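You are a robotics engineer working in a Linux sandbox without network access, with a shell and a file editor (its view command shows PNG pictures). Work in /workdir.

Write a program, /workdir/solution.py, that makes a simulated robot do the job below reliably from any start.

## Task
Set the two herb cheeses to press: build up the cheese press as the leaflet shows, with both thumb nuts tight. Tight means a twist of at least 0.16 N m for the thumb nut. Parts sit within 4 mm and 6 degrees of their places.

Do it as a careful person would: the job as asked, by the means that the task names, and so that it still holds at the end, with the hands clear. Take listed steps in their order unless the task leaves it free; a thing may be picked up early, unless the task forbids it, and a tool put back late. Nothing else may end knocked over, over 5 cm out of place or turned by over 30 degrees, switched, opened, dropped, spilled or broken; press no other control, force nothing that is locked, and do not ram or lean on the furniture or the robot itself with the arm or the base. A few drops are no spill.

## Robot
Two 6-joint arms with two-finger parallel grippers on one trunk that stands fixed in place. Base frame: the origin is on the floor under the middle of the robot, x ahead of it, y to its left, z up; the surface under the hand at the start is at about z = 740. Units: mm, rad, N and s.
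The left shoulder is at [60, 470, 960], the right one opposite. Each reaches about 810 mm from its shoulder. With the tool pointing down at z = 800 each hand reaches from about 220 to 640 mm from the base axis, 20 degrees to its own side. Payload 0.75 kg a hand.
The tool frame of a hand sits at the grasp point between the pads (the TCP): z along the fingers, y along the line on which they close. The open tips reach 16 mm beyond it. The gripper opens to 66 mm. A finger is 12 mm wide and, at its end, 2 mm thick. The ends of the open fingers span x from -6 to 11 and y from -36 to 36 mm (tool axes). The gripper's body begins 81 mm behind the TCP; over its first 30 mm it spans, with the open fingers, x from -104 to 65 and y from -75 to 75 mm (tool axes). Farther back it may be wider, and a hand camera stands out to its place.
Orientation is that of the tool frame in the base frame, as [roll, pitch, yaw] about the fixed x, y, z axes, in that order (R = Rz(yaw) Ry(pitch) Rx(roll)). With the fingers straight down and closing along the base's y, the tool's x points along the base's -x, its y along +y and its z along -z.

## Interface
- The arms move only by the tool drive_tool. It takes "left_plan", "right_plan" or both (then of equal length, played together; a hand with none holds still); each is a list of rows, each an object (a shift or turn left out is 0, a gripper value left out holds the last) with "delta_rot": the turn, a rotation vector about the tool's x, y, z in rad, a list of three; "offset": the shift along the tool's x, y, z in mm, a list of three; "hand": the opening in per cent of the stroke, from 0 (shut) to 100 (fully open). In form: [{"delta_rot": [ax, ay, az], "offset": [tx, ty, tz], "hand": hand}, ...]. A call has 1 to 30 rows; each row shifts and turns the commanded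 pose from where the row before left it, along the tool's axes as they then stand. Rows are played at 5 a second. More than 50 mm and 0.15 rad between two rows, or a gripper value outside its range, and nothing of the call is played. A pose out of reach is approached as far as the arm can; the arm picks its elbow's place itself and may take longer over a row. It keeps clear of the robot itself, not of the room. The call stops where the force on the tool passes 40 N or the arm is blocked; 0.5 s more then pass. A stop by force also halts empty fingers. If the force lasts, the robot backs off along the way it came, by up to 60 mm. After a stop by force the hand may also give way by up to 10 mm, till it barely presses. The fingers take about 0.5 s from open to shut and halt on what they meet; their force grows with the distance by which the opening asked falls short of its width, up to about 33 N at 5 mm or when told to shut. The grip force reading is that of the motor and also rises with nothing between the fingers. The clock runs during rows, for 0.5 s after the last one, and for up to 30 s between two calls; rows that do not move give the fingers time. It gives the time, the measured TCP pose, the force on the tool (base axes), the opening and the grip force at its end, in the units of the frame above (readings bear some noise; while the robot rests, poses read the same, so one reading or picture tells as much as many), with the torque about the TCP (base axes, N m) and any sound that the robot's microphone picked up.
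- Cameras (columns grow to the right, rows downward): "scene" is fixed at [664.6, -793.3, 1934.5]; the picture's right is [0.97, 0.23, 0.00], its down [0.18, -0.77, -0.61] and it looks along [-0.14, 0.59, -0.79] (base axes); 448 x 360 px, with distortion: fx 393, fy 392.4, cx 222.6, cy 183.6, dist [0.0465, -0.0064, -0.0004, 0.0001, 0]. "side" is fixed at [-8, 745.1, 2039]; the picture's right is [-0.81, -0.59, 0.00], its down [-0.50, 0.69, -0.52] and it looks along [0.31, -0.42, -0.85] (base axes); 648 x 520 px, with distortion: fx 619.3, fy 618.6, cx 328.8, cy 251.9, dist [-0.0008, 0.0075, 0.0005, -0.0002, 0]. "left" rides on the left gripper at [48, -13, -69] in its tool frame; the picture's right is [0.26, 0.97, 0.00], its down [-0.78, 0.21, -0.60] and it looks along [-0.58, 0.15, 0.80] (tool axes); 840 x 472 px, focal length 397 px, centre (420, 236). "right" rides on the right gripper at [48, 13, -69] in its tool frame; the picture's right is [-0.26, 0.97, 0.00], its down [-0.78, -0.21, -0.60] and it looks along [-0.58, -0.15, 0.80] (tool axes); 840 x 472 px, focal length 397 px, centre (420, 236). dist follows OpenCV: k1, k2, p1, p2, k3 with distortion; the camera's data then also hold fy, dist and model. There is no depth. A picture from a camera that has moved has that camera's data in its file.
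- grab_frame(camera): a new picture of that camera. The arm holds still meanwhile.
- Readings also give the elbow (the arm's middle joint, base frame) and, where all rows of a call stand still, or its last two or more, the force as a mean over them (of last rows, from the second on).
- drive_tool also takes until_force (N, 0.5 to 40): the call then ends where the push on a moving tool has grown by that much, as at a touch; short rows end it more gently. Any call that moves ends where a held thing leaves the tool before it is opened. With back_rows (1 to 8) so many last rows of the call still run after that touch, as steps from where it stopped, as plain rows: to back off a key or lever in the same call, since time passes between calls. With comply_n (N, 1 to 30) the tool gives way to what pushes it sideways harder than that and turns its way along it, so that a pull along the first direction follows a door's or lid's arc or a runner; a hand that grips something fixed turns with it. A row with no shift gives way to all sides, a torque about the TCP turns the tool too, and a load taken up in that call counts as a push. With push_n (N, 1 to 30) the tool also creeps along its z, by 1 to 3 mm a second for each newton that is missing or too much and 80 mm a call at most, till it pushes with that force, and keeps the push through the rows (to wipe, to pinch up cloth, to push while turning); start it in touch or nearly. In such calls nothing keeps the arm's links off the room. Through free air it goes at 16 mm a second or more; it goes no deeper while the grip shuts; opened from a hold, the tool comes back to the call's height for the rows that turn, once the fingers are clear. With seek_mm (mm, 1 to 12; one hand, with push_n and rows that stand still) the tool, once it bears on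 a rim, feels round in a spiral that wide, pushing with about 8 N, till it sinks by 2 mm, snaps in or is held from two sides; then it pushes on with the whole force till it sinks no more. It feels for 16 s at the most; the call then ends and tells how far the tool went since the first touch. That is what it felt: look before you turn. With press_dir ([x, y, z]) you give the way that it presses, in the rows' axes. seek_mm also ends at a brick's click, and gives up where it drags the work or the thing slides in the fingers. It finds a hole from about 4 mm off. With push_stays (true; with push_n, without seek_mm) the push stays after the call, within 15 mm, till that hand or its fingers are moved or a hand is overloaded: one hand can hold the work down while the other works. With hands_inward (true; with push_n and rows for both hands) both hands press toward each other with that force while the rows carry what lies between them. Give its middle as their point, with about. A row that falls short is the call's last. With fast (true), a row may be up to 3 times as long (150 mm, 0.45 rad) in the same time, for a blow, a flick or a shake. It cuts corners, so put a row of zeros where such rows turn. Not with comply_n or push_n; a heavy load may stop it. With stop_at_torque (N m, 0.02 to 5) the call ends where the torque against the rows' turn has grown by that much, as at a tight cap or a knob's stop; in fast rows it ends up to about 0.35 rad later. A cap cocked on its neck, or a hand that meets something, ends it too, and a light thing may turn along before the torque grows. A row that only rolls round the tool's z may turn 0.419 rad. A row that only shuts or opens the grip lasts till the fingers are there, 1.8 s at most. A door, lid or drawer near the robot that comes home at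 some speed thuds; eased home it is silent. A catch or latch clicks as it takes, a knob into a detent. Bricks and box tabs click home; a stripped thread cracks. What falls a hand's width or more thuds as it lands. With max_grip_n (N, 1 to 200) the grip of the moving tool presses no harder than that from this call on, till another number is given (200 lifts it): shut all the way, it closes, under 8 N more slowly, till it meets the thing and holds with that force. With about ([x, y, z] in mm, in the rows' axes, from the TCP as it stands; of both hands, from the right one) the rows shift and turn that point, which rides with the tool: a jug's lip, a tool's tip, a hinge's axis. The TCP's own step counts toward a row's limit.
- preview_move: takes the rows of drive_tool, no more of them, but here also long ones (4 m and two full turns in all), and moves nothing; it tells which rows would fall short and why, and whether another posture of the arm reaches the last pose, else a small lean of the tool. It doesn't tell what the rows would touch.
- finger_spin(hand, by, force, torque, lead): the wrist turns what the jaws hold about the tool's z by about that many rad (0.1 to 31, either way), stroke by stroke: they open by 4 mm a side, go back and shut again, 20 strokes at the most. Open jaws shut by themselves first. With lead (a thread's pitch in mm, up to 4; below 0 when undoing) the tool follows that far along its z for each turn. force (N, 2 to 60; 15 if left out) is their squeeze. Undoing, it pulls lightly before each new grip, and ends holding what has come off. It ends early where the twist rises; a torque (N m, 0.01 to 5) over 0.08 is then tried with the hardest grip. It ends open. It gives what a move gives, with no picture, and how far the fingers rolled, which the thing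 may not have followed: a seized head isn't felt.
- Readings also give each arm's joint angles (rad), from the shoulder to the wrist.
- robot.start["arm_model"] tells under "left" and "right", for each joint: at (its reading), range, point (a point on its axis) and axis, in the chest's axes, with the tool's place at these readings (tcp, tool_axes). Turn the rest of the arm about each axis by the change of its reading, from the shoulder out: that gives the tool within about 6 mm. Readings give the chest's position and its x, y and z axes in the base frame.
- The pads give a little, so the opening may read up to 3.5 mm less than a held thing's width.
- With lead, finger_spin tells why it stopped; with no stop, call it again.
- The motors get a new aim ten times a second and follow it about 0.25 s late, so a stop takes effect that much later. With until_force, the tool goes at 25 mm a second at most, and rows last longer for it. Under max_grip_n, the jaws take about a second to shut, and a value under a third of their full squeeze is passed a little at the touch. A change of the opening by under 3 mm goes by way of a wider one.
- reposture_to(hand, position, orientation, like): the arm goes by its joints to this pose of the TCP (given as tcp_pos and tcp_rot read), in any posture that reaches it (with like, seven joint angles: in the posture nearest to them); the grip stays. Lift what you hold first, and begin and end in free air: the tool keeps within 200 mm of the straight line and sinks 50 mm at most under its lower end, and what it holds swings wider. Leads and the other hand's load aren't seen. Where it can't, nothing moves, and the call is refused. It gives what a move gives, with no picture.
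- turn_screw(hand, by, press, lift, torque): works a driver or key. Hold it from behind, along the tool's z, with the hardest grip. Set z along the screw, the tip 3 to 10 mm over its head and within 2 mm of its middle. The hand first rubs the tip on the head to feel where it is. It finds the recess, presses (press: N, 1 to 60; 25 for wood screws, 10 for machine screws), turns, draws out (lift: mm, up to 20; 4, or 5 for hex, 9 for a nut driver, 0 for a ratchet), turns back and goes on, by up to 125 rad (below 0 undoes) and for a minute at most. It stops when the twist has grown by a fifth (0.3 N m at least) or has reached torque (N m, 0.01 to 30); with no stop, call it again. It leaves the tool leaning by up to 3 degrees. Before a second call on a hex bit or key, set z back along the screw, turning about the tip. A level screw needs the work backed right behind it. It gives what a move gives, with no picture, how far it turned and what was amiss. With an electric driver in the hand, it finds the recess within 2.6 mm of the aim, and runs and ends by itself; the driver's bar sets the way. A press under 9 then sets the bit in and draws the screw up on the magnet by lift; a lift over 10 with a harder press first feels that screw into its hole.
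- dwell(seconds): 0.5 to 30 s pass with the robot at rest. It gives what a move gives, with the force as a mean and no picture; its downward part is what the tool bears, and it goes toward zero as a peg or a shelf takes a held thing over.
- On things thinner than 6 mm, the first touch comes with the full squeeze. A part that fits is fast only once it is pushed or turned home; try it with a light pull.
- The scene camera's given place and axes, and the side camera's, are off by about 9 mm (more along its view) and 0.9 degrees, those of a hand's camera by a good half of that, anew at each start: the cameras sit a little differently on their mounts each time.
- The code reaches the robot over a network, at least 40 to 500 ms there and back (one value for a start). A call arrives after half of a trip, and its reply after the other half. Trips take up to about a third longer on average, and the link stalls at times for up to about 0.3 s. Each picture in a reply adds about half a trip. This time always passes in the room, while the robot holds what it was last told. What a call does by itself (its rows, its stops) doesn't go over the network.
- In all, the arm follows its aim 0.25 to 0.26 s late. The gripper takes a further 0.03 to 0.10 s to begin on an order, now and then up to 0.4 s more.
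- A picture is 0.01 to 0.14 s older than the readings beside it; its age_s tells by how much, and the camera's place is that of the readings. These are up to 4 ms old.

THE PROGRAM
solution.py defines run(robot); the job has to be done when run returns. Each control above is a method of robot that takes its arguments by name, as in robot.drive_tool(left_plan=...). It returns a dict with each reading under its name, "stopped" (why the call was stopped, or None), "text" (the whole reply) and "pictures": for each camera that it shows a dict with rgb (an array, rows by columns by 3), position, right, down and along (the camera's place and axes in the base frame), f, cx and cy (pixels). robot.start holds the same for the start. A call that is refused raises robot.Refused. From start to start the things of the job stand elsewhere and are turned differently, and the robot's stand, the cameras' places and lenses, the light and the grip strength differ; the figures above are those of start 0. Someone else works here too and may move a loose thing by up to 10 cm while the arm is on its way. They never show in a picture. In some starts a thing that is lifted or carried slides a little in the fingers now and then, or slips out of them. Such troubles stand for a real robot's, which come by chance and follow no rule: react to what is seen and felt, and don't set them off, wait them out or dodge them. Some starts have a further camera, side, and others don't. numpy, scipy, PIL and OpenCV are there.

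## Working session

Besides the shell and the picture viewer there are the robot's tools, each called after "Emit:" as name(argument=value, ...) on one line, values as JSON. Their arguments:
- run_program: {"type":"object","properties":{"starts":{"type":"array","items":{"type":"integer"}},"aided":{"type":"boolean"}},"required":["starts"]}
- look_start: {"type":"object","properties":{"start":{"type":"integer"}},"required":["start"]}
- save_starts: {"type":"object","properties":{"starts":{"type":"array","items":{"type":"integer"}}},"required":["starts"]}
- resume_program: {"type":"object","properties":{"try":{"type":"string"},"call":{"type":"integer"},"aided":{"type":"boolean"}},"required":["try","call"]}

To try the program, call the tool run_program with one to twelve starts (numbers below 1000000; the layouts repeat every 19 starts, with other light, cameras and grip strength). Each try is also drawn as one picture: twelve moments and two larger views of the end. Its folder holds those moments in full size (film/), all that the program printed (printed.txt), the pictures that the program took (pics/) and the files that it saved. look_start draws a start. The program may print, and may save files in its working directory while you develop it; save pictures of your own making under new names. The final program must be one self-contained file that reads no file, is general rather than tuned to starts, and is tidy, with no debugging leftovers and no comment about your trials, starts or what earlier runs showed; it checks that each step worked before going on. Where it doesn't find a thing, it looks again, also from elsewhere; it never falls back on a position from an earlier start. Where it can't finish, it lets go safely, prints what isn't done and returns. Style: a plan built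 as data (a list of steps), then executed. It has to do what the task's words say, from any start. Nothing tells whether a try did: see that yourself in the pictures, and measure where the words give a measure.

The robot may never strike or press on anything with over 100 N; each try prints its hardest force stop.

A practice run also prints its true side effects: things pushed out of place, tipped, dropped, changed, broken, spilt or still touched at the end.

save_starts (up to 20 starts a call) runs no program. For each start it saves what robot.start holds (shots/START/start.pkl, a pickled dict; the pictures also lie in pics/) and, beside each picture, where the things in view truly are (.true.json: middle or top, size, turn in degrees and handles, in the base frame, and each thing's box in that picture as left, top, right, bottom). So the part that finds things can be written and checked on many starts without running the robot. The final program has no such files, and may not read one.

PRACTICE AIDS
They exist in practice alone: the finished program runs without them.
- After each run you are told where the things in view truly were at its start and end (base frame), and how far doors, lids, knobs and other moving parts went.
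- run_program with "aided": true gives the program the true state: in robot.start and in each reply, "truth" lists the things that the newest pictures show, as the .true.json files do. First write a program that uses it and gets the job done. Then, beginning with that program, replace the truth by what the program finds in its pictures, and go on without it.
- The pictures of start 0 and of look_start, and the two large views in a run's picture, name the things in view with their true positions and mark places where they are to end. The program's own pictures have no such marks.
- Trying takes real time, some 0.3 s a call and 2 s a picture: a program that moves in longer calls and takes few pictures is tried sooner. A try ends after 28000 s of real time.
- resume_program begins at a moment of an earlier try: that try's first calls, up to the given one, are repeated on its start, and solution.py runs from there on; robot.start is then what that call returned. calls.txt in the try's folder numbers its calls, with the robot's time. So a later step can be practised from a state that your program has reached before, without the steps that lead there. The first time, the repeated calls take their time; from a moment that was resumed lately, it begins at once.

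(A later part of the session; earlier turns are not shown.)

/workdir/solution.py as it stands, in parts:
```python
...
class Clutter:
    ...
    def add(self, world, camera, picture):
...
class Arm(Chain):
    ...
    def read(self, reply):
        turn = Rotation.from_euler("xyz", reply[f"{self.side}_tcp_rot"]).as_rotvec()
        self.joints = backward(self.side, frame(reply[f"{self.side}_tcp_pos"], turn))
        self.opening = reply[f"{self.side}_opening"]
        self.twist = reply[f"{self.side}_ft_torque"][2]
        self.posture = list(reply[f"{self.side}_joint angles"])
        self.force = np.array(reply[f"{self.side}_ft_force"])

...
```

Emit:
run_program(starts=[100,101,102,103,104,105,106,107,108,109,110,111])

```text
start 100: the program ran to its end; ended at 1900 s after 1185 calls; force stops 0; side effects: none; picture: runs/039_start100/film.png
truly, at the start (base frame, mm): cheese press base middle [377.0, 59.0, 830.0], turned -45.0 degrees; whey tray middle [516.0, 302.0, 751.0], turned 15.0 degrees; draining grid middle [646.0, 56.0, 757.0], turned 109.0 degrees; pressing bar middle [719.0, -275.0, 748.0], turned -39.0 degrees; cheese mould middle [501.0, 442.0, 770.0], turned -165.0 degrees; herb cheese middle [540.0, -120.0, 763.0], turned 177.0 degrees; wooden follower middle [328.0, -137.0, 760.0], turned 5.0 degrees; press spring middle [616.0, -91.0, 758.0], turned -68.0 degrees; brass washer middle [230.0, -246.0, 743.0], turned 23.0 degrees; cheese mould middle [724.0, 396.0, 770.0], turned 9.0 degrees; herb cheese middle [282.0, -313.0, 763.0], turned 119.0 degrees; wooden follower middle [703.0, -427.0, 760.0], turned 50.0 degrees; press spring middle [523.0, -187.0, 758.0], turned 17.0 degrees; brass washer middle [524.0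, -232.0, 743.0], turned 117.0 degrees; thumb nut middle [470.0, -316.0, 749.0], turned 5.0 degrees; thumb nut middle [625.0, -406.0, 749.0], turned -167.0 degrees
truly, at the end (base frame, mm): cheese press base middle [376.0, 57.0, 830.0], turned -46.0 degrees; whey tray middle [376.0, 56.0, 764.0], turned -45.0 degrees; draining grid middle [377.0, 56.0, 774.0], turned -45.0 degrees; pressing bar middle [377.0, 56.0, 860.0], turned 135.0 degrees; cheese mould middle [407.0, 25.0, 792.0], turned 118.0 degrees; herb cheese middle [406.0, 26.0, 789.0], turned 165.0 degrees; wooden follower middle [407.0, 25.0, 832.0], turned -143.0 degrees; press spring middle [304.0, 131.0, 886.0], turned -37.0 degrees; brass washer middle [450.0, -19.0, 907.0], turned -107.0 degrees; cheese mould middle [346.0, 88.0, 792.0], turned 175.0 degrees; herb cheese middle [347.0, 89.0, 789.0], turned -20.0 degrees; wooden follower middle [347.0, 87.0, 832.0], turned 111.0 degrees; press spring middle [449.0, -19.0, 886.0], turned 37.0 degrees; brass washer middle [303.0, 132.0, 907.0], turned 60.0 degrees; thumb nut middle [449.0, -18.0, 920.0], turned -87.0 degrees; thumb nut middle [302.0, 132.0, 920.0], turned -96.0 degrees
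Setback while trying to fit the first nut: the nut is not where it was
The first nut is tight: 0.24 N m beyond its free run.
The second nut is tight: 0.24 N m beyond its free run.
The cheeses are set to press.

start 101: the program ran to its end; ended at 3039 s after 1509 calls; force stops 0; side effects: none; picture: runs/039_start101/film.png
truly, at the start (base frame, mm): cheese press base middle [449.0, -55.0, 830.0], turned -98.0 degrees; whey tray middle [356.0, 207.0, 751.0], turned 59.0 degrees; draining grid middle [516.0, 201.0, 757.0], turned -97.0 degrees; pressing bar middle [560.0, -499.0, 748.0], turned 91.0 degrees; cheese mould middle [433.0, 395.0, 770.0], turned 37.0 degrees; herb cheese middle [453.0, -337.0, 771.0], turned -39.0 degrees; wooden follower middle [608.0, -43.0, 760.0], turned -47.0 degrees; press spring middle [426.0, -499.0, 758.0], turned -121.0 degrees; brass washer middle [473.0, -541.0, 743.0], turned 31.0 degrees; cheese mould middle [674.0, 401.0, 770.0], turned -16.0 degrees; herb cheese middle [410.0, -578.0, 763.0], turned 1.0 degrees; wooden follower middle [469.0, -437.0, 760.0], turned 76.0 degrees; press spring middle [355.0, -403.0, 758.0], turned 72.0 degrees; brass washer middle [762.0, -491.0, 743.0], turned 1.0 degrees; thumb nut middle [592.0, -177.0, 749.0], turned -96.0 degrees; thumb nut middle [663.0, -252.0, 749.0], turned -180.0 degrees
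truly, at the end (base frame, mm): cheese press base middle [448.0, -55.0, 830.0], turned -98.0 degrees; whey tray middle [449.0, -55.0, 764.0], turned -98.0 degrees; draining grid middle [449.0, -54.0, 774.0], turned -97.0 degrees; pressing bar middle [447.0, -56.0, 860.0], turned -98.0 degrees; cheese mould middle [454.0, -12.0, 792.0], turned -127.0 degrees; herb cheese middle [444.0, -95.0, 789.0], turned 70.0 degrees; wooden follower middle [453.0, -11.0, 832.0], turned -127.0 degrees; press spring middle [462.0, 48.0, 886.0], turned 105.0 degrees; brass washer middle [434.0, -159.0, 907.0], turned 75.0 degrees; cheese mould middle [443.0, -97.0, 792.0], turned -65.0 degrees; herb cheese middle [453.0, -12.0, 789.0], turned -160.0 degrees; wooden follower middle [442.0, -97.0, 832.0], turned 108.0 degrees; press spring middle [433.0, -160.0, 886.0], turned 97.0 degrees; brass washer middle [463.0, 49.0, 907.0], turned 66.0 degrees; thumb nut middle [433.0, -159.0, 920.0], turned -83.0 degrees; thumb nut middle [462.0, 49.0, 920.0], turned 30.0 degrees
Setback while trying to fit the tray: the tray is not where it was
The first nut is tight: 0.25 N m beyond its free run.
Setback while trying to tighten the second nut: the fingers missed the nut
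Setback while trying to tighten the second nut: the nut is not seen on its rod
Setback while trying to tighten the second nut: the fingers missed the nut
Setback while trying to tighten the second nut: the nut is not seen on its rod
Setback while trying to tighten the second nut: a nut is nowhere to be seen
Setback while trying to tighten the second nut: a nut is nowhere to be seen
The second nut is tight: 0.25 N m beyond its free run.
The cheeses are set to press.

start 102: the program ran to its end; ended at 2601 s after 1268 calls; force stops 0; side effects: none; picture: runs/039_start102/film.png
truly, at the start (base frame, mm): cheese press base middle [516.0, -60.0, 830.0], turned -86.0 degrees; whey tray middle [361.0, 275.0, 751.0], turned 166.0 degrees; draining grid middle [536.0, 234.0, 757.0], turned -104.0 degrees; pressing bar middle [624.0, -285.0, 748.0], turned -87.0 degrees; cheese mould middle [658.0, 197.0, 770.0], turned -160.0 degrees; herb cheese middle [431.0, -323.0, 771.0], turned 112.0 degrees; wooden follower middle [767.0, -441.0, 760.0], turned 108.0 degrees; press spring middle [413.0, -427.0, 758.0], turned -179.0 degrees; brass washer middle [564.0, -541.0, 743.0], turned 69.0 degrees; cheese mould middle [547.0, 433.0, 770.0], turned 47.0 degrees; herb cheese middle [376.0, -60.0, 763.0], turned -13.0 degrees; wooden follower middle [447.0, -508.0, 760.0], turned -8.0 degrees; press spring middle [705.0, -322.0, 758.0], turned -50.0 degrees; brass washer middle [563.0, -411.0, 743.0], turned 132.0 degrees; thumb nut middle [527.0, -303.0, 749.0], turned 67.0 degrees; thumb nut middle [344.0, -496.0, 749.0], turned -36.0 degrees
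truly, at the end (base frame, mm): cheese press base middle [515.0, -60.0, 830.0], turned -86.0 degrees; whey tray middle [514.0, -61.0, 764.0], turned 93.0 degrees; draining grid middle [516.0, -60.0, 774.0], turned -87.0 degrees; pressing bar middle [514.0, -61.0, 860.0], turned -86.0 degrees; cheese mould middle [513.0, -17.0, 792.0], turned -147.0 degrees; herb cheese middle [518.0, -101.0, 789.0], turned -3.0 degrees; wooden follower middle [512.0, -17.0, 832.0], turned 148.0 degrees; press spring middle [521.0, -165.0, 886.0], turned 165.0 degrees; brass washer middle [508.0, 45.0, 907.0], turned 19.0 degrees; cheese mould middle [517.0, -102.0, 792.0], turned -113.0 degrees; herb cheese middle [513.0, -15.0, 789.0], turned -31.0 degrees; wooden follower middle [518.0, -102.0, 832.0], turned -25.0 degrees; press spring middle [507.0, 45.0, 886.0], turned -27.0 degrees; brass washer middle [521.0, -165.0, 907.0], turned 161.0 degrees; thumb nut middle [522.0, -165.0, 920.0], turned 109.0 degrees; thumb nut middle [508.0, 45.0, 920.0], turned -132.0 degrees
Setback while trying to fit the grid: the grid is not where it was
Setback while trying to fit the first mould: the mould is not where it was
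The first nut is tight: 0.28 N m beyond its free run.
The second nut is tight: 0.25 N m beyond its free run.
The cheeses are set to press.

start 103: the program ran to its end; ended at 1967 s after 1041 calls; force stops 0; side effects: none; picture: runs/039_start103/film.png
truly, at the start (base frame, mm): cheese press base middle [373.0, -13.0, 830.0], turned 47.0 degrees; whey tray middle [359.0, 313.0, 751.0], turned 4.0 degrees; draining grid middle [600.0, 244.0, 757.0], turned 16.0 degrees; pressing bar middle [671.0, -429.0, 748.0], turned -173.0 degrees; cheese mould middle [373.0, 441.0, 770.0], turned -70.0 degrees; herb cheese middle [492.0, -454.0, 763.0], turned -14.0 degrees; wooden follower middle [557.0, -176.0, 760.0], turned -84.0 degrees; press spring middle [534.0, -237.0, 758.0], turned 129.0 degrees; brass washer middle [535.0, -561.0, 743.0], turned 26.0 degrees; cheese mould middle [607.0, 397.0, 770.0], turned -58.0 degrees; herb cheese middle [605.0, -537.0, 763.0], turned 178.0 degrees; wooden follower middle [613.0, -76.0, 760.0], turned -156.0 degrees; press spring middle [574.0, -343.0, 758.0], turned 113.0 degrees; brass washer middle [348.0, -349.0, 743.0], turned -177.0 degrees; thumb nut middle [297.0, -468.0, 749.0], turned 162.0 degrees; thumb nut middle [608.0, -255.0, 749.0], turned 62.0 degrees
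truly, at the end (base frame, mm): cheese press base middle [373.0, -14.0, 830.0], turned 48.0 degrees; whey tray middle [373.0, -14.0, 764.0], turned -132.0 degrees; draining grid middle [374.0, -14.0, 774.0], turned 49.0 degrees; pressing bar middle [373.0, -13.0, 860.0], turned -133.0 degrees; cheese mould middle [344.0, -45.0, 792.0], turned -149.0 degrees; herb cheese middle [343.0, -45.0, 789.0], turned 74.0 degrees; wooden follower middle [344.0, -46.0, 832.0], turned 16.0 degrees; press spring middle [442.0, 65.0, 886.0], turned 61.0 degrees; brass washer middle [302.0, -91.0, 907.0], turned 96.0 degrees; cheese mould middle [402.0, 19.0, 792.0], turned -117.0 degrees; herb cheese middle [403.0, 19.0, 789.0], turned -116.0 degrees; wooden follower middle [402.0, 19.0, 832.0], turned -137.0 degrees; press spring middle [301.0, -92.0, 886.0], turned 167.0 degrees; brass washer middle [443.0, 63.0, 907.0], turned 31.0 degrees; thumb nut middle [302.0, -91.0, 920.0], turned -132.0 degrees; thumb nut middle [443.0, 64.0, 920.0], turned 71.0 degrees
Setback while trying to fit the second mould: the mould is not where it was
The first nut is tight: 0.27 N m beyond its free run.
The second nut is tight: 0.27 N m beyond its free run.
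The cheeses are set to press.

start 104: the program ran to its end; ended at 2273 s after 1120 calls; force stops 0; side effects: none; picture: runs/039_start104/film.png
truly, at the start (base frame, mm): cheese press base middle [383.0, -60.0, 830.0], turned 8.0 degrees; whey tray middle [347.0, 130.0, 751.0], turned 47.0 degrees; draining grid middle [650.0, 312.0, 757.0], turned -84.0 degrees; pressing bar middle [634.0, -321.0, 748.0], turned -90.0 degrees; cheese mould middle [602.0, 132.0, 770.0], turned 103.0 degrees; herb cheese middle [631.0, 18.0, 763.0], turned -77.0 degrees; wooden follower middle [314.0, -356.0, 760.0], turned -93.0 degrees; press spring middle [534.0, -342.0, 758.0], turned -88.0 degrees; brass washer middle [578.0, -373.0, 743.0], turned 90.0 degrees; cheese mould middle [400.0, 411.0, 770.0], turned -82.0 degrees; herb cheese middle [537.0, -244.0, 763.0], turned 106.0 degrees; wooden follower middle [704.0, -484.0, 760.0], turned 61.0 degrees; press spring middle [371.0, -382.0, 758.0], turned -114.0 degrees; brass washer middle [705.0, -347.0, 743.0], turned 55.0 degrees; thumb nut middle [541.0, -466.0, 749.0], turned -86.0 degrees; thumb nut middle [457.0, -495.0, 749.0], turned -62.0 degrees
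truly, at the end (base frame, mm): cheese press base middle [382.0, -63.0, 830.0], turned 8.0 degrees; whey tray middle [383.0, -64.0, 764.0], turned 8.0 degrees; draining grid middle [383.0, -63.0, 774.0], turned -172.0 degrees; pressing bar middle [382.0, -62.0, 860.0], turned -172.0 degrees; cheese mould middle [341.0, -69.0, 792.0], turned 30.0 degrees; herb cheese middle [425.0, -55.0, 789.0], turned -108.0 degrees; wooden follower middle [341.0, -69.0, 832.0], turned -68.0 degrees; press spring middle [485.0, -49.0, 886.0], turned -60.0 degrees; brass washer middle [277.0, -79.0, 907.0], turned -78.0 degrees; cheese mould middle [425.0, -57.0, 792.0], turned 49.0 degrees; herb cheese middle [341.0, -69.0, 789.0], turned 132.0 degrees; wooden follower middle [425.0, -57.0, 832.0], turned 105.0 degrees; press spring middle [279.0, -78.0, 886.0], turned -68.0 degrees; brass washer middle [485.0, -47.0, 907.0], turned 90.0 degrees; thumb nut middle [486.0, -48.0, 920.0], turned -54.0 degrees; thumb nut middle [278.0, -78.0, 920.0], turned 11.0 degrees
Setback while trying to fit the first washer: the right arm stopped short (stopped in row 9 (right hand): the held thing left the tool; the commanded pose is now the measured one)
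The first nut is tight: 0.24 N m beyond its free run.
The second nut is tight: 0.26 N m beyond its free run.
The cheeses are set to press.

start 105: the program ran to its end; ended at 2492 s after 1233 calls; force stops 0; side effects: none; picture: runs/039_start105/film.png
truly, at the start (base frame, mm): cheese press base middle [363.0, -53.0, 830.0], turned 179.0 degrees; whey tray middle [506.0, 149.0, 751.0], turned -90.0 degrees; draining grid middle [654.0, 50.0, 757.0], turned -58.0 degrees; pressing bar middle [622.0, -462.0, 748.0], turned -89.0 degrees; cheese mould middle [377.0, 174.0, 770.0], turned 108.0 degrees; herb cheese middle [715.0, -128.0, 763.0], turned -147.0 degrees; wooden follower middle [658.0, -254.0, 760.0], turned -77.0 degrees; press spring middle [719.0, -291.0, 758.0], turned 10.0 degrees; brass washer middle [436.0, -542.0, 743.0], turned -25.0 degrees; cheese mould middle [678.0, 389.0, 770.0], turned -37.0 degrees; herb cheese middle [462.0, -188.0, 763.0], turned -106.0 degrees; wooden follower middle [615.0, -125.0, 760.0], turned 75.0 degrees; press spring middle [429.0, -592.0, 758.0], turned 2.0 degrees; brass washer middle [533.0, -469.0, 743.0], turned -82.0 degrees; thumb nut middle [651.0, -645.0, 749.0], turned 71.0 degrees; thumb nut middle [307.0, -249.0, 749.0], turned 48.0 degrees
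truly, at the end (base frame, mm): cheese press base middle [363.0, -57.0, 830.0], turned 178.0 degrees; whey tray middle [363.0, -57.0, 764.0], turned -2.0 degrees; draining grid middle [364.0, -57.0, 774.0], turned -2.0 degrees; pressing bar middle [363.0, -58.0, 860.0], turned 178.0 degrees; cheese mould middle [321.0, -55.0, 792.0], turned 11.0 degrees; herb cheese middle [321.0, -54.0, 789.0], turned -17.0 degrees; wooden follower middle [407.0, -57.0, 832.0], turned -44.0 degrees; press spring middle [260.0, -54.0, 886.0], turned 179.0 degrees; brass washer middle [259.0, -54.0, 907.0], turned 50.0 degrees; cheese mould middle [407.0, -58.0, 792.0], turned -55.0 degrees; herb cheese middle [407.0, -59.0, 789.0], turned -30.0 degrees; wooden follower middle [322.0, -54.0, 832.0], turned 116.0 degrees; press spring middle [468.0, -61.0, 886.0], turned -76.0 degrees; brass washer middle [469.0, -61.0, 907.0], turned -173.0 degrees; thumb nut middle [468.0, -60.0, 920.0], turned 178.0 degrees; thumb nut middle [258.0, -54.0, 920.0], turned 75.0 degrees
The first nut is tight: 0.24 N m beyond its free run.
The second nut is tight: 0.24 N m beyond its free run.
The cheeses are set to press.

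start 106: the program ran to its end; ended at 2202 s after 1280 calls; force stops 0; side effects: none; picture: runs/039_start106/film.png
truly, at the start (base frame, mm): cheese press base middle [356.0, -46.0, 830.0], turned -87.0 degrees; whey tray middle [404.0, 235.0, 751.0], turned -96.0 degrees; draining grid middle [583.0, 190.0, 757.0], turned 3.0 degrees; pressing bar middle [655.0, -302.0, 748.0], turned 91.0 degrees; cheese mould middle [585.0, 357.0, 770.0], turned 177.0 degrees; herb cheese middle [658.0, -99.0, 763.0], turned 74.0 degrees; wooden follower middle [487.0, 15.0, 760.0], turned 140.0 degrees; press spring middle [348.0, -323.0, 758.0], turned 91.0 degrees; brass washer middle [279.0, -378.0, 743.0], turned -150.0 degrees; cheese mould middle [462.0, 439.0, 770.0], turned 60.0 degrees; herb cheese middle [550.0, -273.0, 763.0], turned 175.0 degrees; wooden follower middle [531.0, -544.0, 760.0], turned -180.0 degrees; press spring middle [471.0, -154.0, 758.0], turned 37.0 degrees; brass washer middle [549.0, -463.0, 743.0], turned -7.0 degrees; thumb nut middle [532.0, -102.0, 749.0], turned -152.0 degrees; thumb nut middle [530.0, -396.0, 749.0], turned 90.0 degrees
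truly, at the end (base frame, mm): cheese press base middle [355.0, -46.0, 830.0], turned -87.0 degrees; whey tray middle [356.0, -45.0, 764.0], turned -87.0 degrees; draining grid middle [355.0, -43.0, 774.0], turned 93.0 degrees; pressing bar middle [356.0, -46.0, 860.0], turned 93.0 degrees; cheese mould middle [357.0, -85.0, 792.0], turned 128.0 degrees; herb cheese middle [355.0, 0.0, 789.0], turned 41.0 degrees; wooden follower middle [354.0, -1.0, 832.0], turned 139.0 degrees; press spring middle [349.0, 59.0, 886.0], turned -91.0 degrees; brass washer middle [349.0, 58.0, 907.0], turned 32.0 degrees; cheese mould middle [354.0, 0.0, 792.0], turned 118.0 degrees; herb cheese middle [358.0, -85.0, 789.0], turned 81.0 degrees; wooden follower middle [357.0, -84.0, 832.0], turned -124.0 degrees; press spring middle [360.0, -150.0, 886.0], turned 44.0 degrees; brass washer middle [361.0, -150.0, 907.0], turned 40.0 degrees; thumb nut middle [350.0, 59.0, 920.0], turned -137.0 degrees; thumb nut middle [361.0, -151.0, 920.0], turned 137.0 degrees
Setback while trying to fit the bar: the bar has turned too far in the fingers
Setback while trying to fit the bar: the bar is not held as planned
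The first nut is tight: 0.26 N m beyond its free run.
The second nut is tight: 0.24 N m beyond its free run.
The cheeses are set to press.

start 107: the program ran to its end; ended at 2101 s after 1295 calls; force stops 0; side effects: none; picture: runs/039_start107/film.png
truly, at the start (base frame, mm): cheese press base middle [499.0, -37.0, 830.0], turned -88.0 degrees; whey tray middle [325.0, 241.0, 751.0], turned -107.0 degrees; draining grid middle [644.0, 235.0, 757.0], turned 170.0 degrees; pressing bar middle [625.0, -279.0, 748.0], turned -83.0 degrees; cheese mould middle [502.0, 186.0, 770.0], turned -31.0 degrees; herb cheese middle [640.0, -95.0, 763.0], turned 53.0 degrees; wooden follower middle [546.0, -222.0, 760.0], turned -104.0 degrees; press spring middle [581.0, -457.0, 758.0], turned 149.0 degrees; brass washer middle [433.0, -435.0, 743.0], turned 131.0 degrees; cheese mould middle [567.0, 371.0, 770.0], turned -112.0 degrees; herb cheese middle [368.0, 69.0, 763.0], turned -16.0 degrees; wooden follower middle [327.0, -512.0, 760.0], turned -138.0 degrees; press spring middle [557.0, -353.0, 758.0], turned -140.0 degrees; brass washer middle [612.0, -577.0, 743.0], turned 145.0 degrees; thumb nut middle [340.0, -378.0, 749.0], turned 103.0 degrees; thumb nut middle [632.0, -473.0, 749.0], turned -77.0 degrees
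truly, at the end (base frame, mm): cheese press base middle [497.0, -36.0, 830.0], turned -88.0 degrees; whey tray middle [498.0, -35.0, 764.0], turned -87.0 degrees; draining grid middle [498.0, -36.0, 774.0], turned -89.0 degrees; pressing bar middle [497.0, -35.0, 860.0], turned -87.0 degrees; cheese mould middle [496.0, 6.0, 792.0], turned 89.0 degrees; herb cheese middle [497.0, 7.0, 789.0], turned 44.0 degrees; wooden follower middle [500.0, -77.0, 832.0], turned -147.0 degrees; press spring middle [500.0, -140.0, 886.0], turned 175.0 degrees; brass washer middle [492.0, 70.0, 907.0], turned -24.0 degrees; cheese mould middle [500.0, -79.0, 792.0], turned -59.0 degrees; herb cheese middle [501.0, -77.0, 789.0], turned -85.0 degrees; wooden follower middle [496.0, 7.0, 832.0], turned 94.0 degrees; press spring middle [494.0, 70.0, 886.0], turned 163.0 degrees; brass washer middle [501.0, -140.0, 907.0], turned -176.0 degrees; thumb nut middle [493.0, 69.0, 920.0], turned -104.0 degrees; thumb nut middle [501.0, -141.0, 920.0], turned -61.0 degrees
Setback while trying to fit the second spring: the spring does not go into its place
The first nut is tight: 0.25 N m beyond its free run.
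The second nut is tight: 0.24 N m beyond its free run.
The cheeses are set to press.

start 108: the program ran to its end; ended at 1891 s after 1176 calls; force stops 0; side effects: none; picture: runs/039_start108/film.png
truly, at the start (base frame, mm): cheese press base middle [415.0, 44.0, 830.0], turned 152.0 degrees; whey tray middle [397.0, 259.0, 751.0], turned -38.0 degrees; draining grid middle [615.0, 288.0, 757.0], turned 41.0 degrees; pressing bar middle [598.0, -297.0, 748.0], turned -93.0 degrees; cheese mould middle [450.0, 462.0, 770.0], turned -39.0 degrees; herb cheese middle [697.0, -386.0, 763.0], turned -107.0 degrees; wooden follower middle [363.0, -156.0, 760.0], turned -26.0 degrees; press spring middle [492.0, -360.0, 758.0], turned 117.0 degrees; brass washer middle [618.0, -105.0, 743.0], turned 167.0 degrees; cheese mould middle [671.0, 477.0, 770.0], turned 156.0 degrees; herb cheese middle [473.0, -435.0, 763.0], turned -30.0 degrees; wooden follower middle [531.0, -278.0, 760.0], turned -1.0 degrees; press spring middle [570.0, -142.0, 758.0], turned -150.0 degrees; brass washer middle [322.0, -332.0, 743.0], turned -24.0 degrees; thumb nut middle [321.0, -441.0, 749.0], turned 58.0 degrees; thumb nut middle [558.0, -535.0, 749.0], turned -56.0 degrees
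truly, at the end (base frame, mm): cheese press base middle [415.0, 43.0, 830.0], turned 152.0 degrees; whey tray middle [416.0, 43.0, 764.0], turned 152.0 degrees; draining grid middle [417.0, 43.0, 774.0], turned -28.0 degrees; pressing bar middle [416.0, 43.0, 860.0], turned -28.0 degrees; cheese mould middle [454.0, 23.0, 792.0], turned -116.0 degrees; herb cheese middle [377.0, 63.0, 789.0], turned -45.0 degrees; wooden follower middle [377.0, 63.0, 832.0], turned -164.0 degrees; press spring middle [321.0, 93.0, 886.0], turned 22.0 degrees; brass washer middle [507.0, -8.0, 907.0], turned 180.0 degrees; cheese mould middle [378.0, 63.0, 792.0], turned -6.0 degrees; herb cheese middle [454.0, 22.0, 789.0], turned -169.0 degrees; wooden follower middle [454.0, 24.0, 832.0], turned 25.0 degrees; press spring middle [506.0, -8.0, 886.0], turned -138.0 degrees; brass washer middle [323.0, 92.0, 907.0], turned -142.0 degrees; thumb nut middle [507.0, -7.0, 920.0], turned -51.0 degrees; thumb nut middle [323.0, 93.0, 920.0], turned -96.0 degrees
The first nut is tight: 0.27 N m beyond its free run.
The second nut is tight: 0.26 N m beyond its free run.
The cheeses are set to press.

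start 109: the program ran to its end; ended at 1982 s after 1105 calls; force stops 0; side effects: none; picture: runs/039_start109/film.png
truly, at the start (base frame, mm): cheese press base middle [497.0, -17.0, 830.0], turned -94.0 degrees; whey tray middle [341.0, 217.0, 751.0], turned -81.0 degrees; draining grid middle [658.0, 172.0, 757.0], turned 92.0 degrees; pressing bar middle [686.0, -440.0, 748.0], turned -2.0 degrees; cheese mould middle [572.0, 414.0, 770.0], turned -35.0 degrees; herb cheese middle [321.0, -349.0, 763.0], turned 146.0 degrees; wooden follower middle [661.0, -254.0, 760.0], turned 162.0 degrees; press spring middle [272.0, -136.0, 758.0], turned -90.0 degrees; brass washer middle [317.0, -492.0, 743.0], turned -69.0 degrees; cheese mould middle [463.0, 320.0, 770.0], turned -17.0 degrees; herb cheese middle [375.0, -47.0, 763.0], turned 126.0 degrees; wooden follower middle [559.0, -575.0, 760.0], turned 73.0 degrees; press spring middle [277.0, -497.0, 758.0], turned 2.0 degrees; brass washer middle [565.0, -275.0, 743.0], turned 150.0 degrees; thumb nut middle [639.0, -106.0, 749.0], turned 96.0 degrees; thumb nut middle [464.0, -456.0, 749.0], turned 121.0 degrees
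truly, at the end (base frame, mm): cheese press base middle [497.0, -17.0, 830.0], turned -94.0 degrees; whey tray middle [497.0, -17.0, 764.0], turned 87.0 degrees; draining grid middle [497.0, -15.0, 774.0], turned 87.0 degrees; pressing bar middle [497.0, -16.0, 860.0], turned 86.0 degrees; cheese mould middle [500.0, 26.0, 792.0], turned -138.0 degrees; herb cheese middle [495.0, -59.0, 789.0], turned -3.0 degrees; wooden follower middle [499.0, 25.0, 832.0], turned -169.0 degrees; press spring middle [490.0, -123.0, 886.0], turned -154.0 degrees; brass washer middle [503.0, 87.0, 907.0], turned 173.0 degrees; cheese mould middle [494.0, -59.0, 792.0], turned 131.0 degrees; herb cheese middle [499.0, 25.0, 789.0], turned -176.0 degrees; wooden follower middle [494.0, -61.0, 832.0], turned -8.0 degrees; press spring middle [503.0, 87.0, 886.0], turned -133.0 degrees; brass washer middle [491.0, -122.0, 907.0], turned 166.0 degrees; thumb nut middle [503.0, 88.0, 920.0], turned 102.0 degrees; thumb nut middle [490.0, -122.0, 920.0], turned 173.0 degrees
The first nut is tight: 0.25 N m beyond its free run.
The second nut is tight: 0.29 N m beyond its free run.
The cheeses are set to press.

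start 110: the program ran to its end; ended at 3137 s after 1410 calls; force stops 0; side effects: none; picture: runs/039_start110/film.png
truly, at the start (base frame, mm): cheese press base middle [402.0, 43.0, 830.0], turned 171.0 degrees; whey tray middle [445.0, 196.0, 751.0], turned 8.0 degrees; draining grid middle [628.0, 214.0, 757.0], turned -100.0 degrees; pressing bar middle [735.0, -383.0, 748.0], turned -115.0 degrees; cheese mould middle [539.0, 427.0, 770.0], turned -105.0 degrees; herb cheese middle [643.0, 11.0, 763.0], turned 124.0 degrees; wooden follower middle [507.0, -101.0, 760.0], turned 117.0 degrees; press spring middle [424.0, -408.0, 758.0], turned -128.0 degrees; brass washer middle [607.0, -352.0, 743.0], turned -130.0 degrees; cheese mould middle [426.0, 361.0, 770.0], turned -86.0 degrees; herb cheese middle [293.0, -154.0, 763.0], turned -175.0 degrees; wooden follower middle [538.0, -280.0, 760.0], turned 96.0 degrees; press spring middle [662.0, -199.0, 758.0], turned -92.0 degrees; brass washer middle [374.0, -335.0, 743.0], turned -118.0 degrees; thumb nut middle [288.0, -427.0, 749.0], turned 20.0 degrees; thumb nut middle [499.0, -519.0, 749.0], turned -80.0 degrees
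truly, at the end (base frame, mm): cheese press base middle [394.0, 57.0, 830.0], turned 179.0 degrees; whey tray middle [395.0, 56.0, 764.0], turned 179.0 degrees; draining grid middle [395.0, 57.0, 774.0], turned 178.0 degrees; pressing bar middle [395.0, 57.0, 860.0], turned -1.0 degrees; cheese mould middle [352.0, 58.0, 792.0], turned -114.0 degrees; herb cheese middle [352.0, 59.0, 789.0], turned 25.0 degrees; wooden follower middle [352.0, 57.0, 832.0], turned 166.0 degrees; press spring middle [499.0, 55.0, 886.0], turned 85.0 degrees; brass washer middle [289.0, 59.0, 907.0], turned -78.0 degrees; cheese mould middle [438.0, 56.0, 792.0], turned -114.0 degrees; herb cheese middle [436.0, 57.0, 789.0], turned -4.0 degrees; wooden follower middle [438.0, 55.0, 832.0], turned 133.0 degrees; press spring middle [288.0, 59.0, 886.0], turned -53.0 degrees; brass washer middle [499.0, 54.0, 907.0], turned 86.0 degrees; thumb nut middle [499.0, 55.0, 920.0], turned -122.0 degrees; thumb nut middle [289.0, 59.0, 920.0], turned -3.0 degrees
Setback while trying to fit the bar: the right arm stopped short (stopped in row 9 (right hand): the held thing left the tool; the commanded pose is now the measured one)
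Setback while trying to fit the bar: the bar has turned too far in the fingers
Setback while trying to fit the bar: the right arm stopped short (stopped in row 7 (right hand): the held thing left the tool; the commanded pose is now the measured one)
Setback while trying to fit the bar: a bar is nowhere to be seen
Setback while trying to fit the bar: the left arm stopped short (stopped in row 6 (left hand): the held thing left the tool; the commanded pose is now the measured one)
Setback while trying to fit the bar: the left arm stopped short (stopped in row 6 (left hand): the held thing left the tool; the commanded pose is now the measured one)
The first nut is tight: 0.27 N m beyond its free run.
The second nut is tight: 0.24 N m beyond its free run.
The cheeses are set to press.

start 111: the program ran to its end; ended at 2536 s after 1364 calls; force stops 0; side effects: none; picture: runs/039_start111/film.png
truly, at the start (base frame, mm): cheese press base middle [446.0, -102.0, 830.0], turned 11.0 degrees; whey tray middle [472.0, 146.0, 751.0], turned 129.0 degrees; draining grid middle [723.0, 253.0, 757.0], turned 20.0 degrees; pressing bar middle [736.0, -345.0, 748.0], turned 13.0 degrees; cheese mould middle [613.0, 83.0, 770.0], turned 94.0 degrees; herb cheese middle [355.0, -312.0, 763.0], turned 145.0 degrees; wooden follower middle [289.0, -489.0, 760.0], turned -83.0 degrees; press spring middle [572.0, -525.0, 758.0], turned 135.0 degrees; brass washer middle [300.0, -387.0, 743.0], turned -86.0 degrees; cheese mould middle [565.0, 416.0, 770.0], turned -38.0 degrees; herb cheese middle [510.0, -279.0, 767.0], turned 105.0 degrees; wooden follower middle [629.0, -3.0, 760.0], turned 107.0 degrees; press spring middle [521.0, -370.0, 758.0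], turned -1.0 degrees; brass washer middle [630.0, -478.0, 743.0], turned 67.0 degrees; thumb nut middle [601.0, -241.0, 749.0], turned -31.0 degrees; thumb nut middle [519.0, -483.0, 749.0], turned -51.0 degrees
truly, at the end (base frame, mm): cheese press base middle [446.0, -103.0, 830.0], turned 11.0 degrees; whey tray middle [447.0, -103.0, 764.0], turned 11.0 degrees; draining grid middle [446.0, -102.0, 774.0], turned 10.0 degrees; pressing bar middle [446.0, -102.0, 860.0], turned 11.0 degrees; cheese mould middle [488.0, -95.0, 792.0], turned -4.0 degrees; herb cheese middle [404.0, -110.0, 789.0], turned 176.0 degrees; wooden follower middle [404.0, -111.0, 832.0], turned -17.0 degrees; press spring middle [343.0, -123.0, 886.0], turned -167.0 degrees; brass washer middle [342.0, -123.0, 907.0], turned -54.0 degrees; cheese mould middle [403.0, -110.0, 792.0], turned 136.0 degrees; herb cheese middle [488.0, -95.0, 789.0], turned 143.0 degrees; wooden follower middle [488.0, -95.0, 832.0], turned 80.0 degrees; press spring middle [549.0, -84.0, 886.0], turned -103.0 degrees; brass washer middle [548.0, -83.0, 907.0], turned 106.0 degrees; thumb nut middle [549.0, -83.0, 920.0], turned 4.0 degrees; thumb nut middle [343.0, -123.0, 920.0], turned 6.0 degrees
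Setback while trying to fit the second mould: the left arm stopped short (stopped in row 1 (left hand): the held thing left the tool; the commanded pose is now the measured one)
Setback while trying to fit the second mould: the fingers missed the mould
Setback while trying to fit the second mould: the fingers missed the mould
Setback while trying to fit the second mould: the mould sits askew
The first nut is tight: 0.24 N m beyond its free run.
The second nut is tight: 0.25 N m beyond its free run.
The cheeses are set to press.
```

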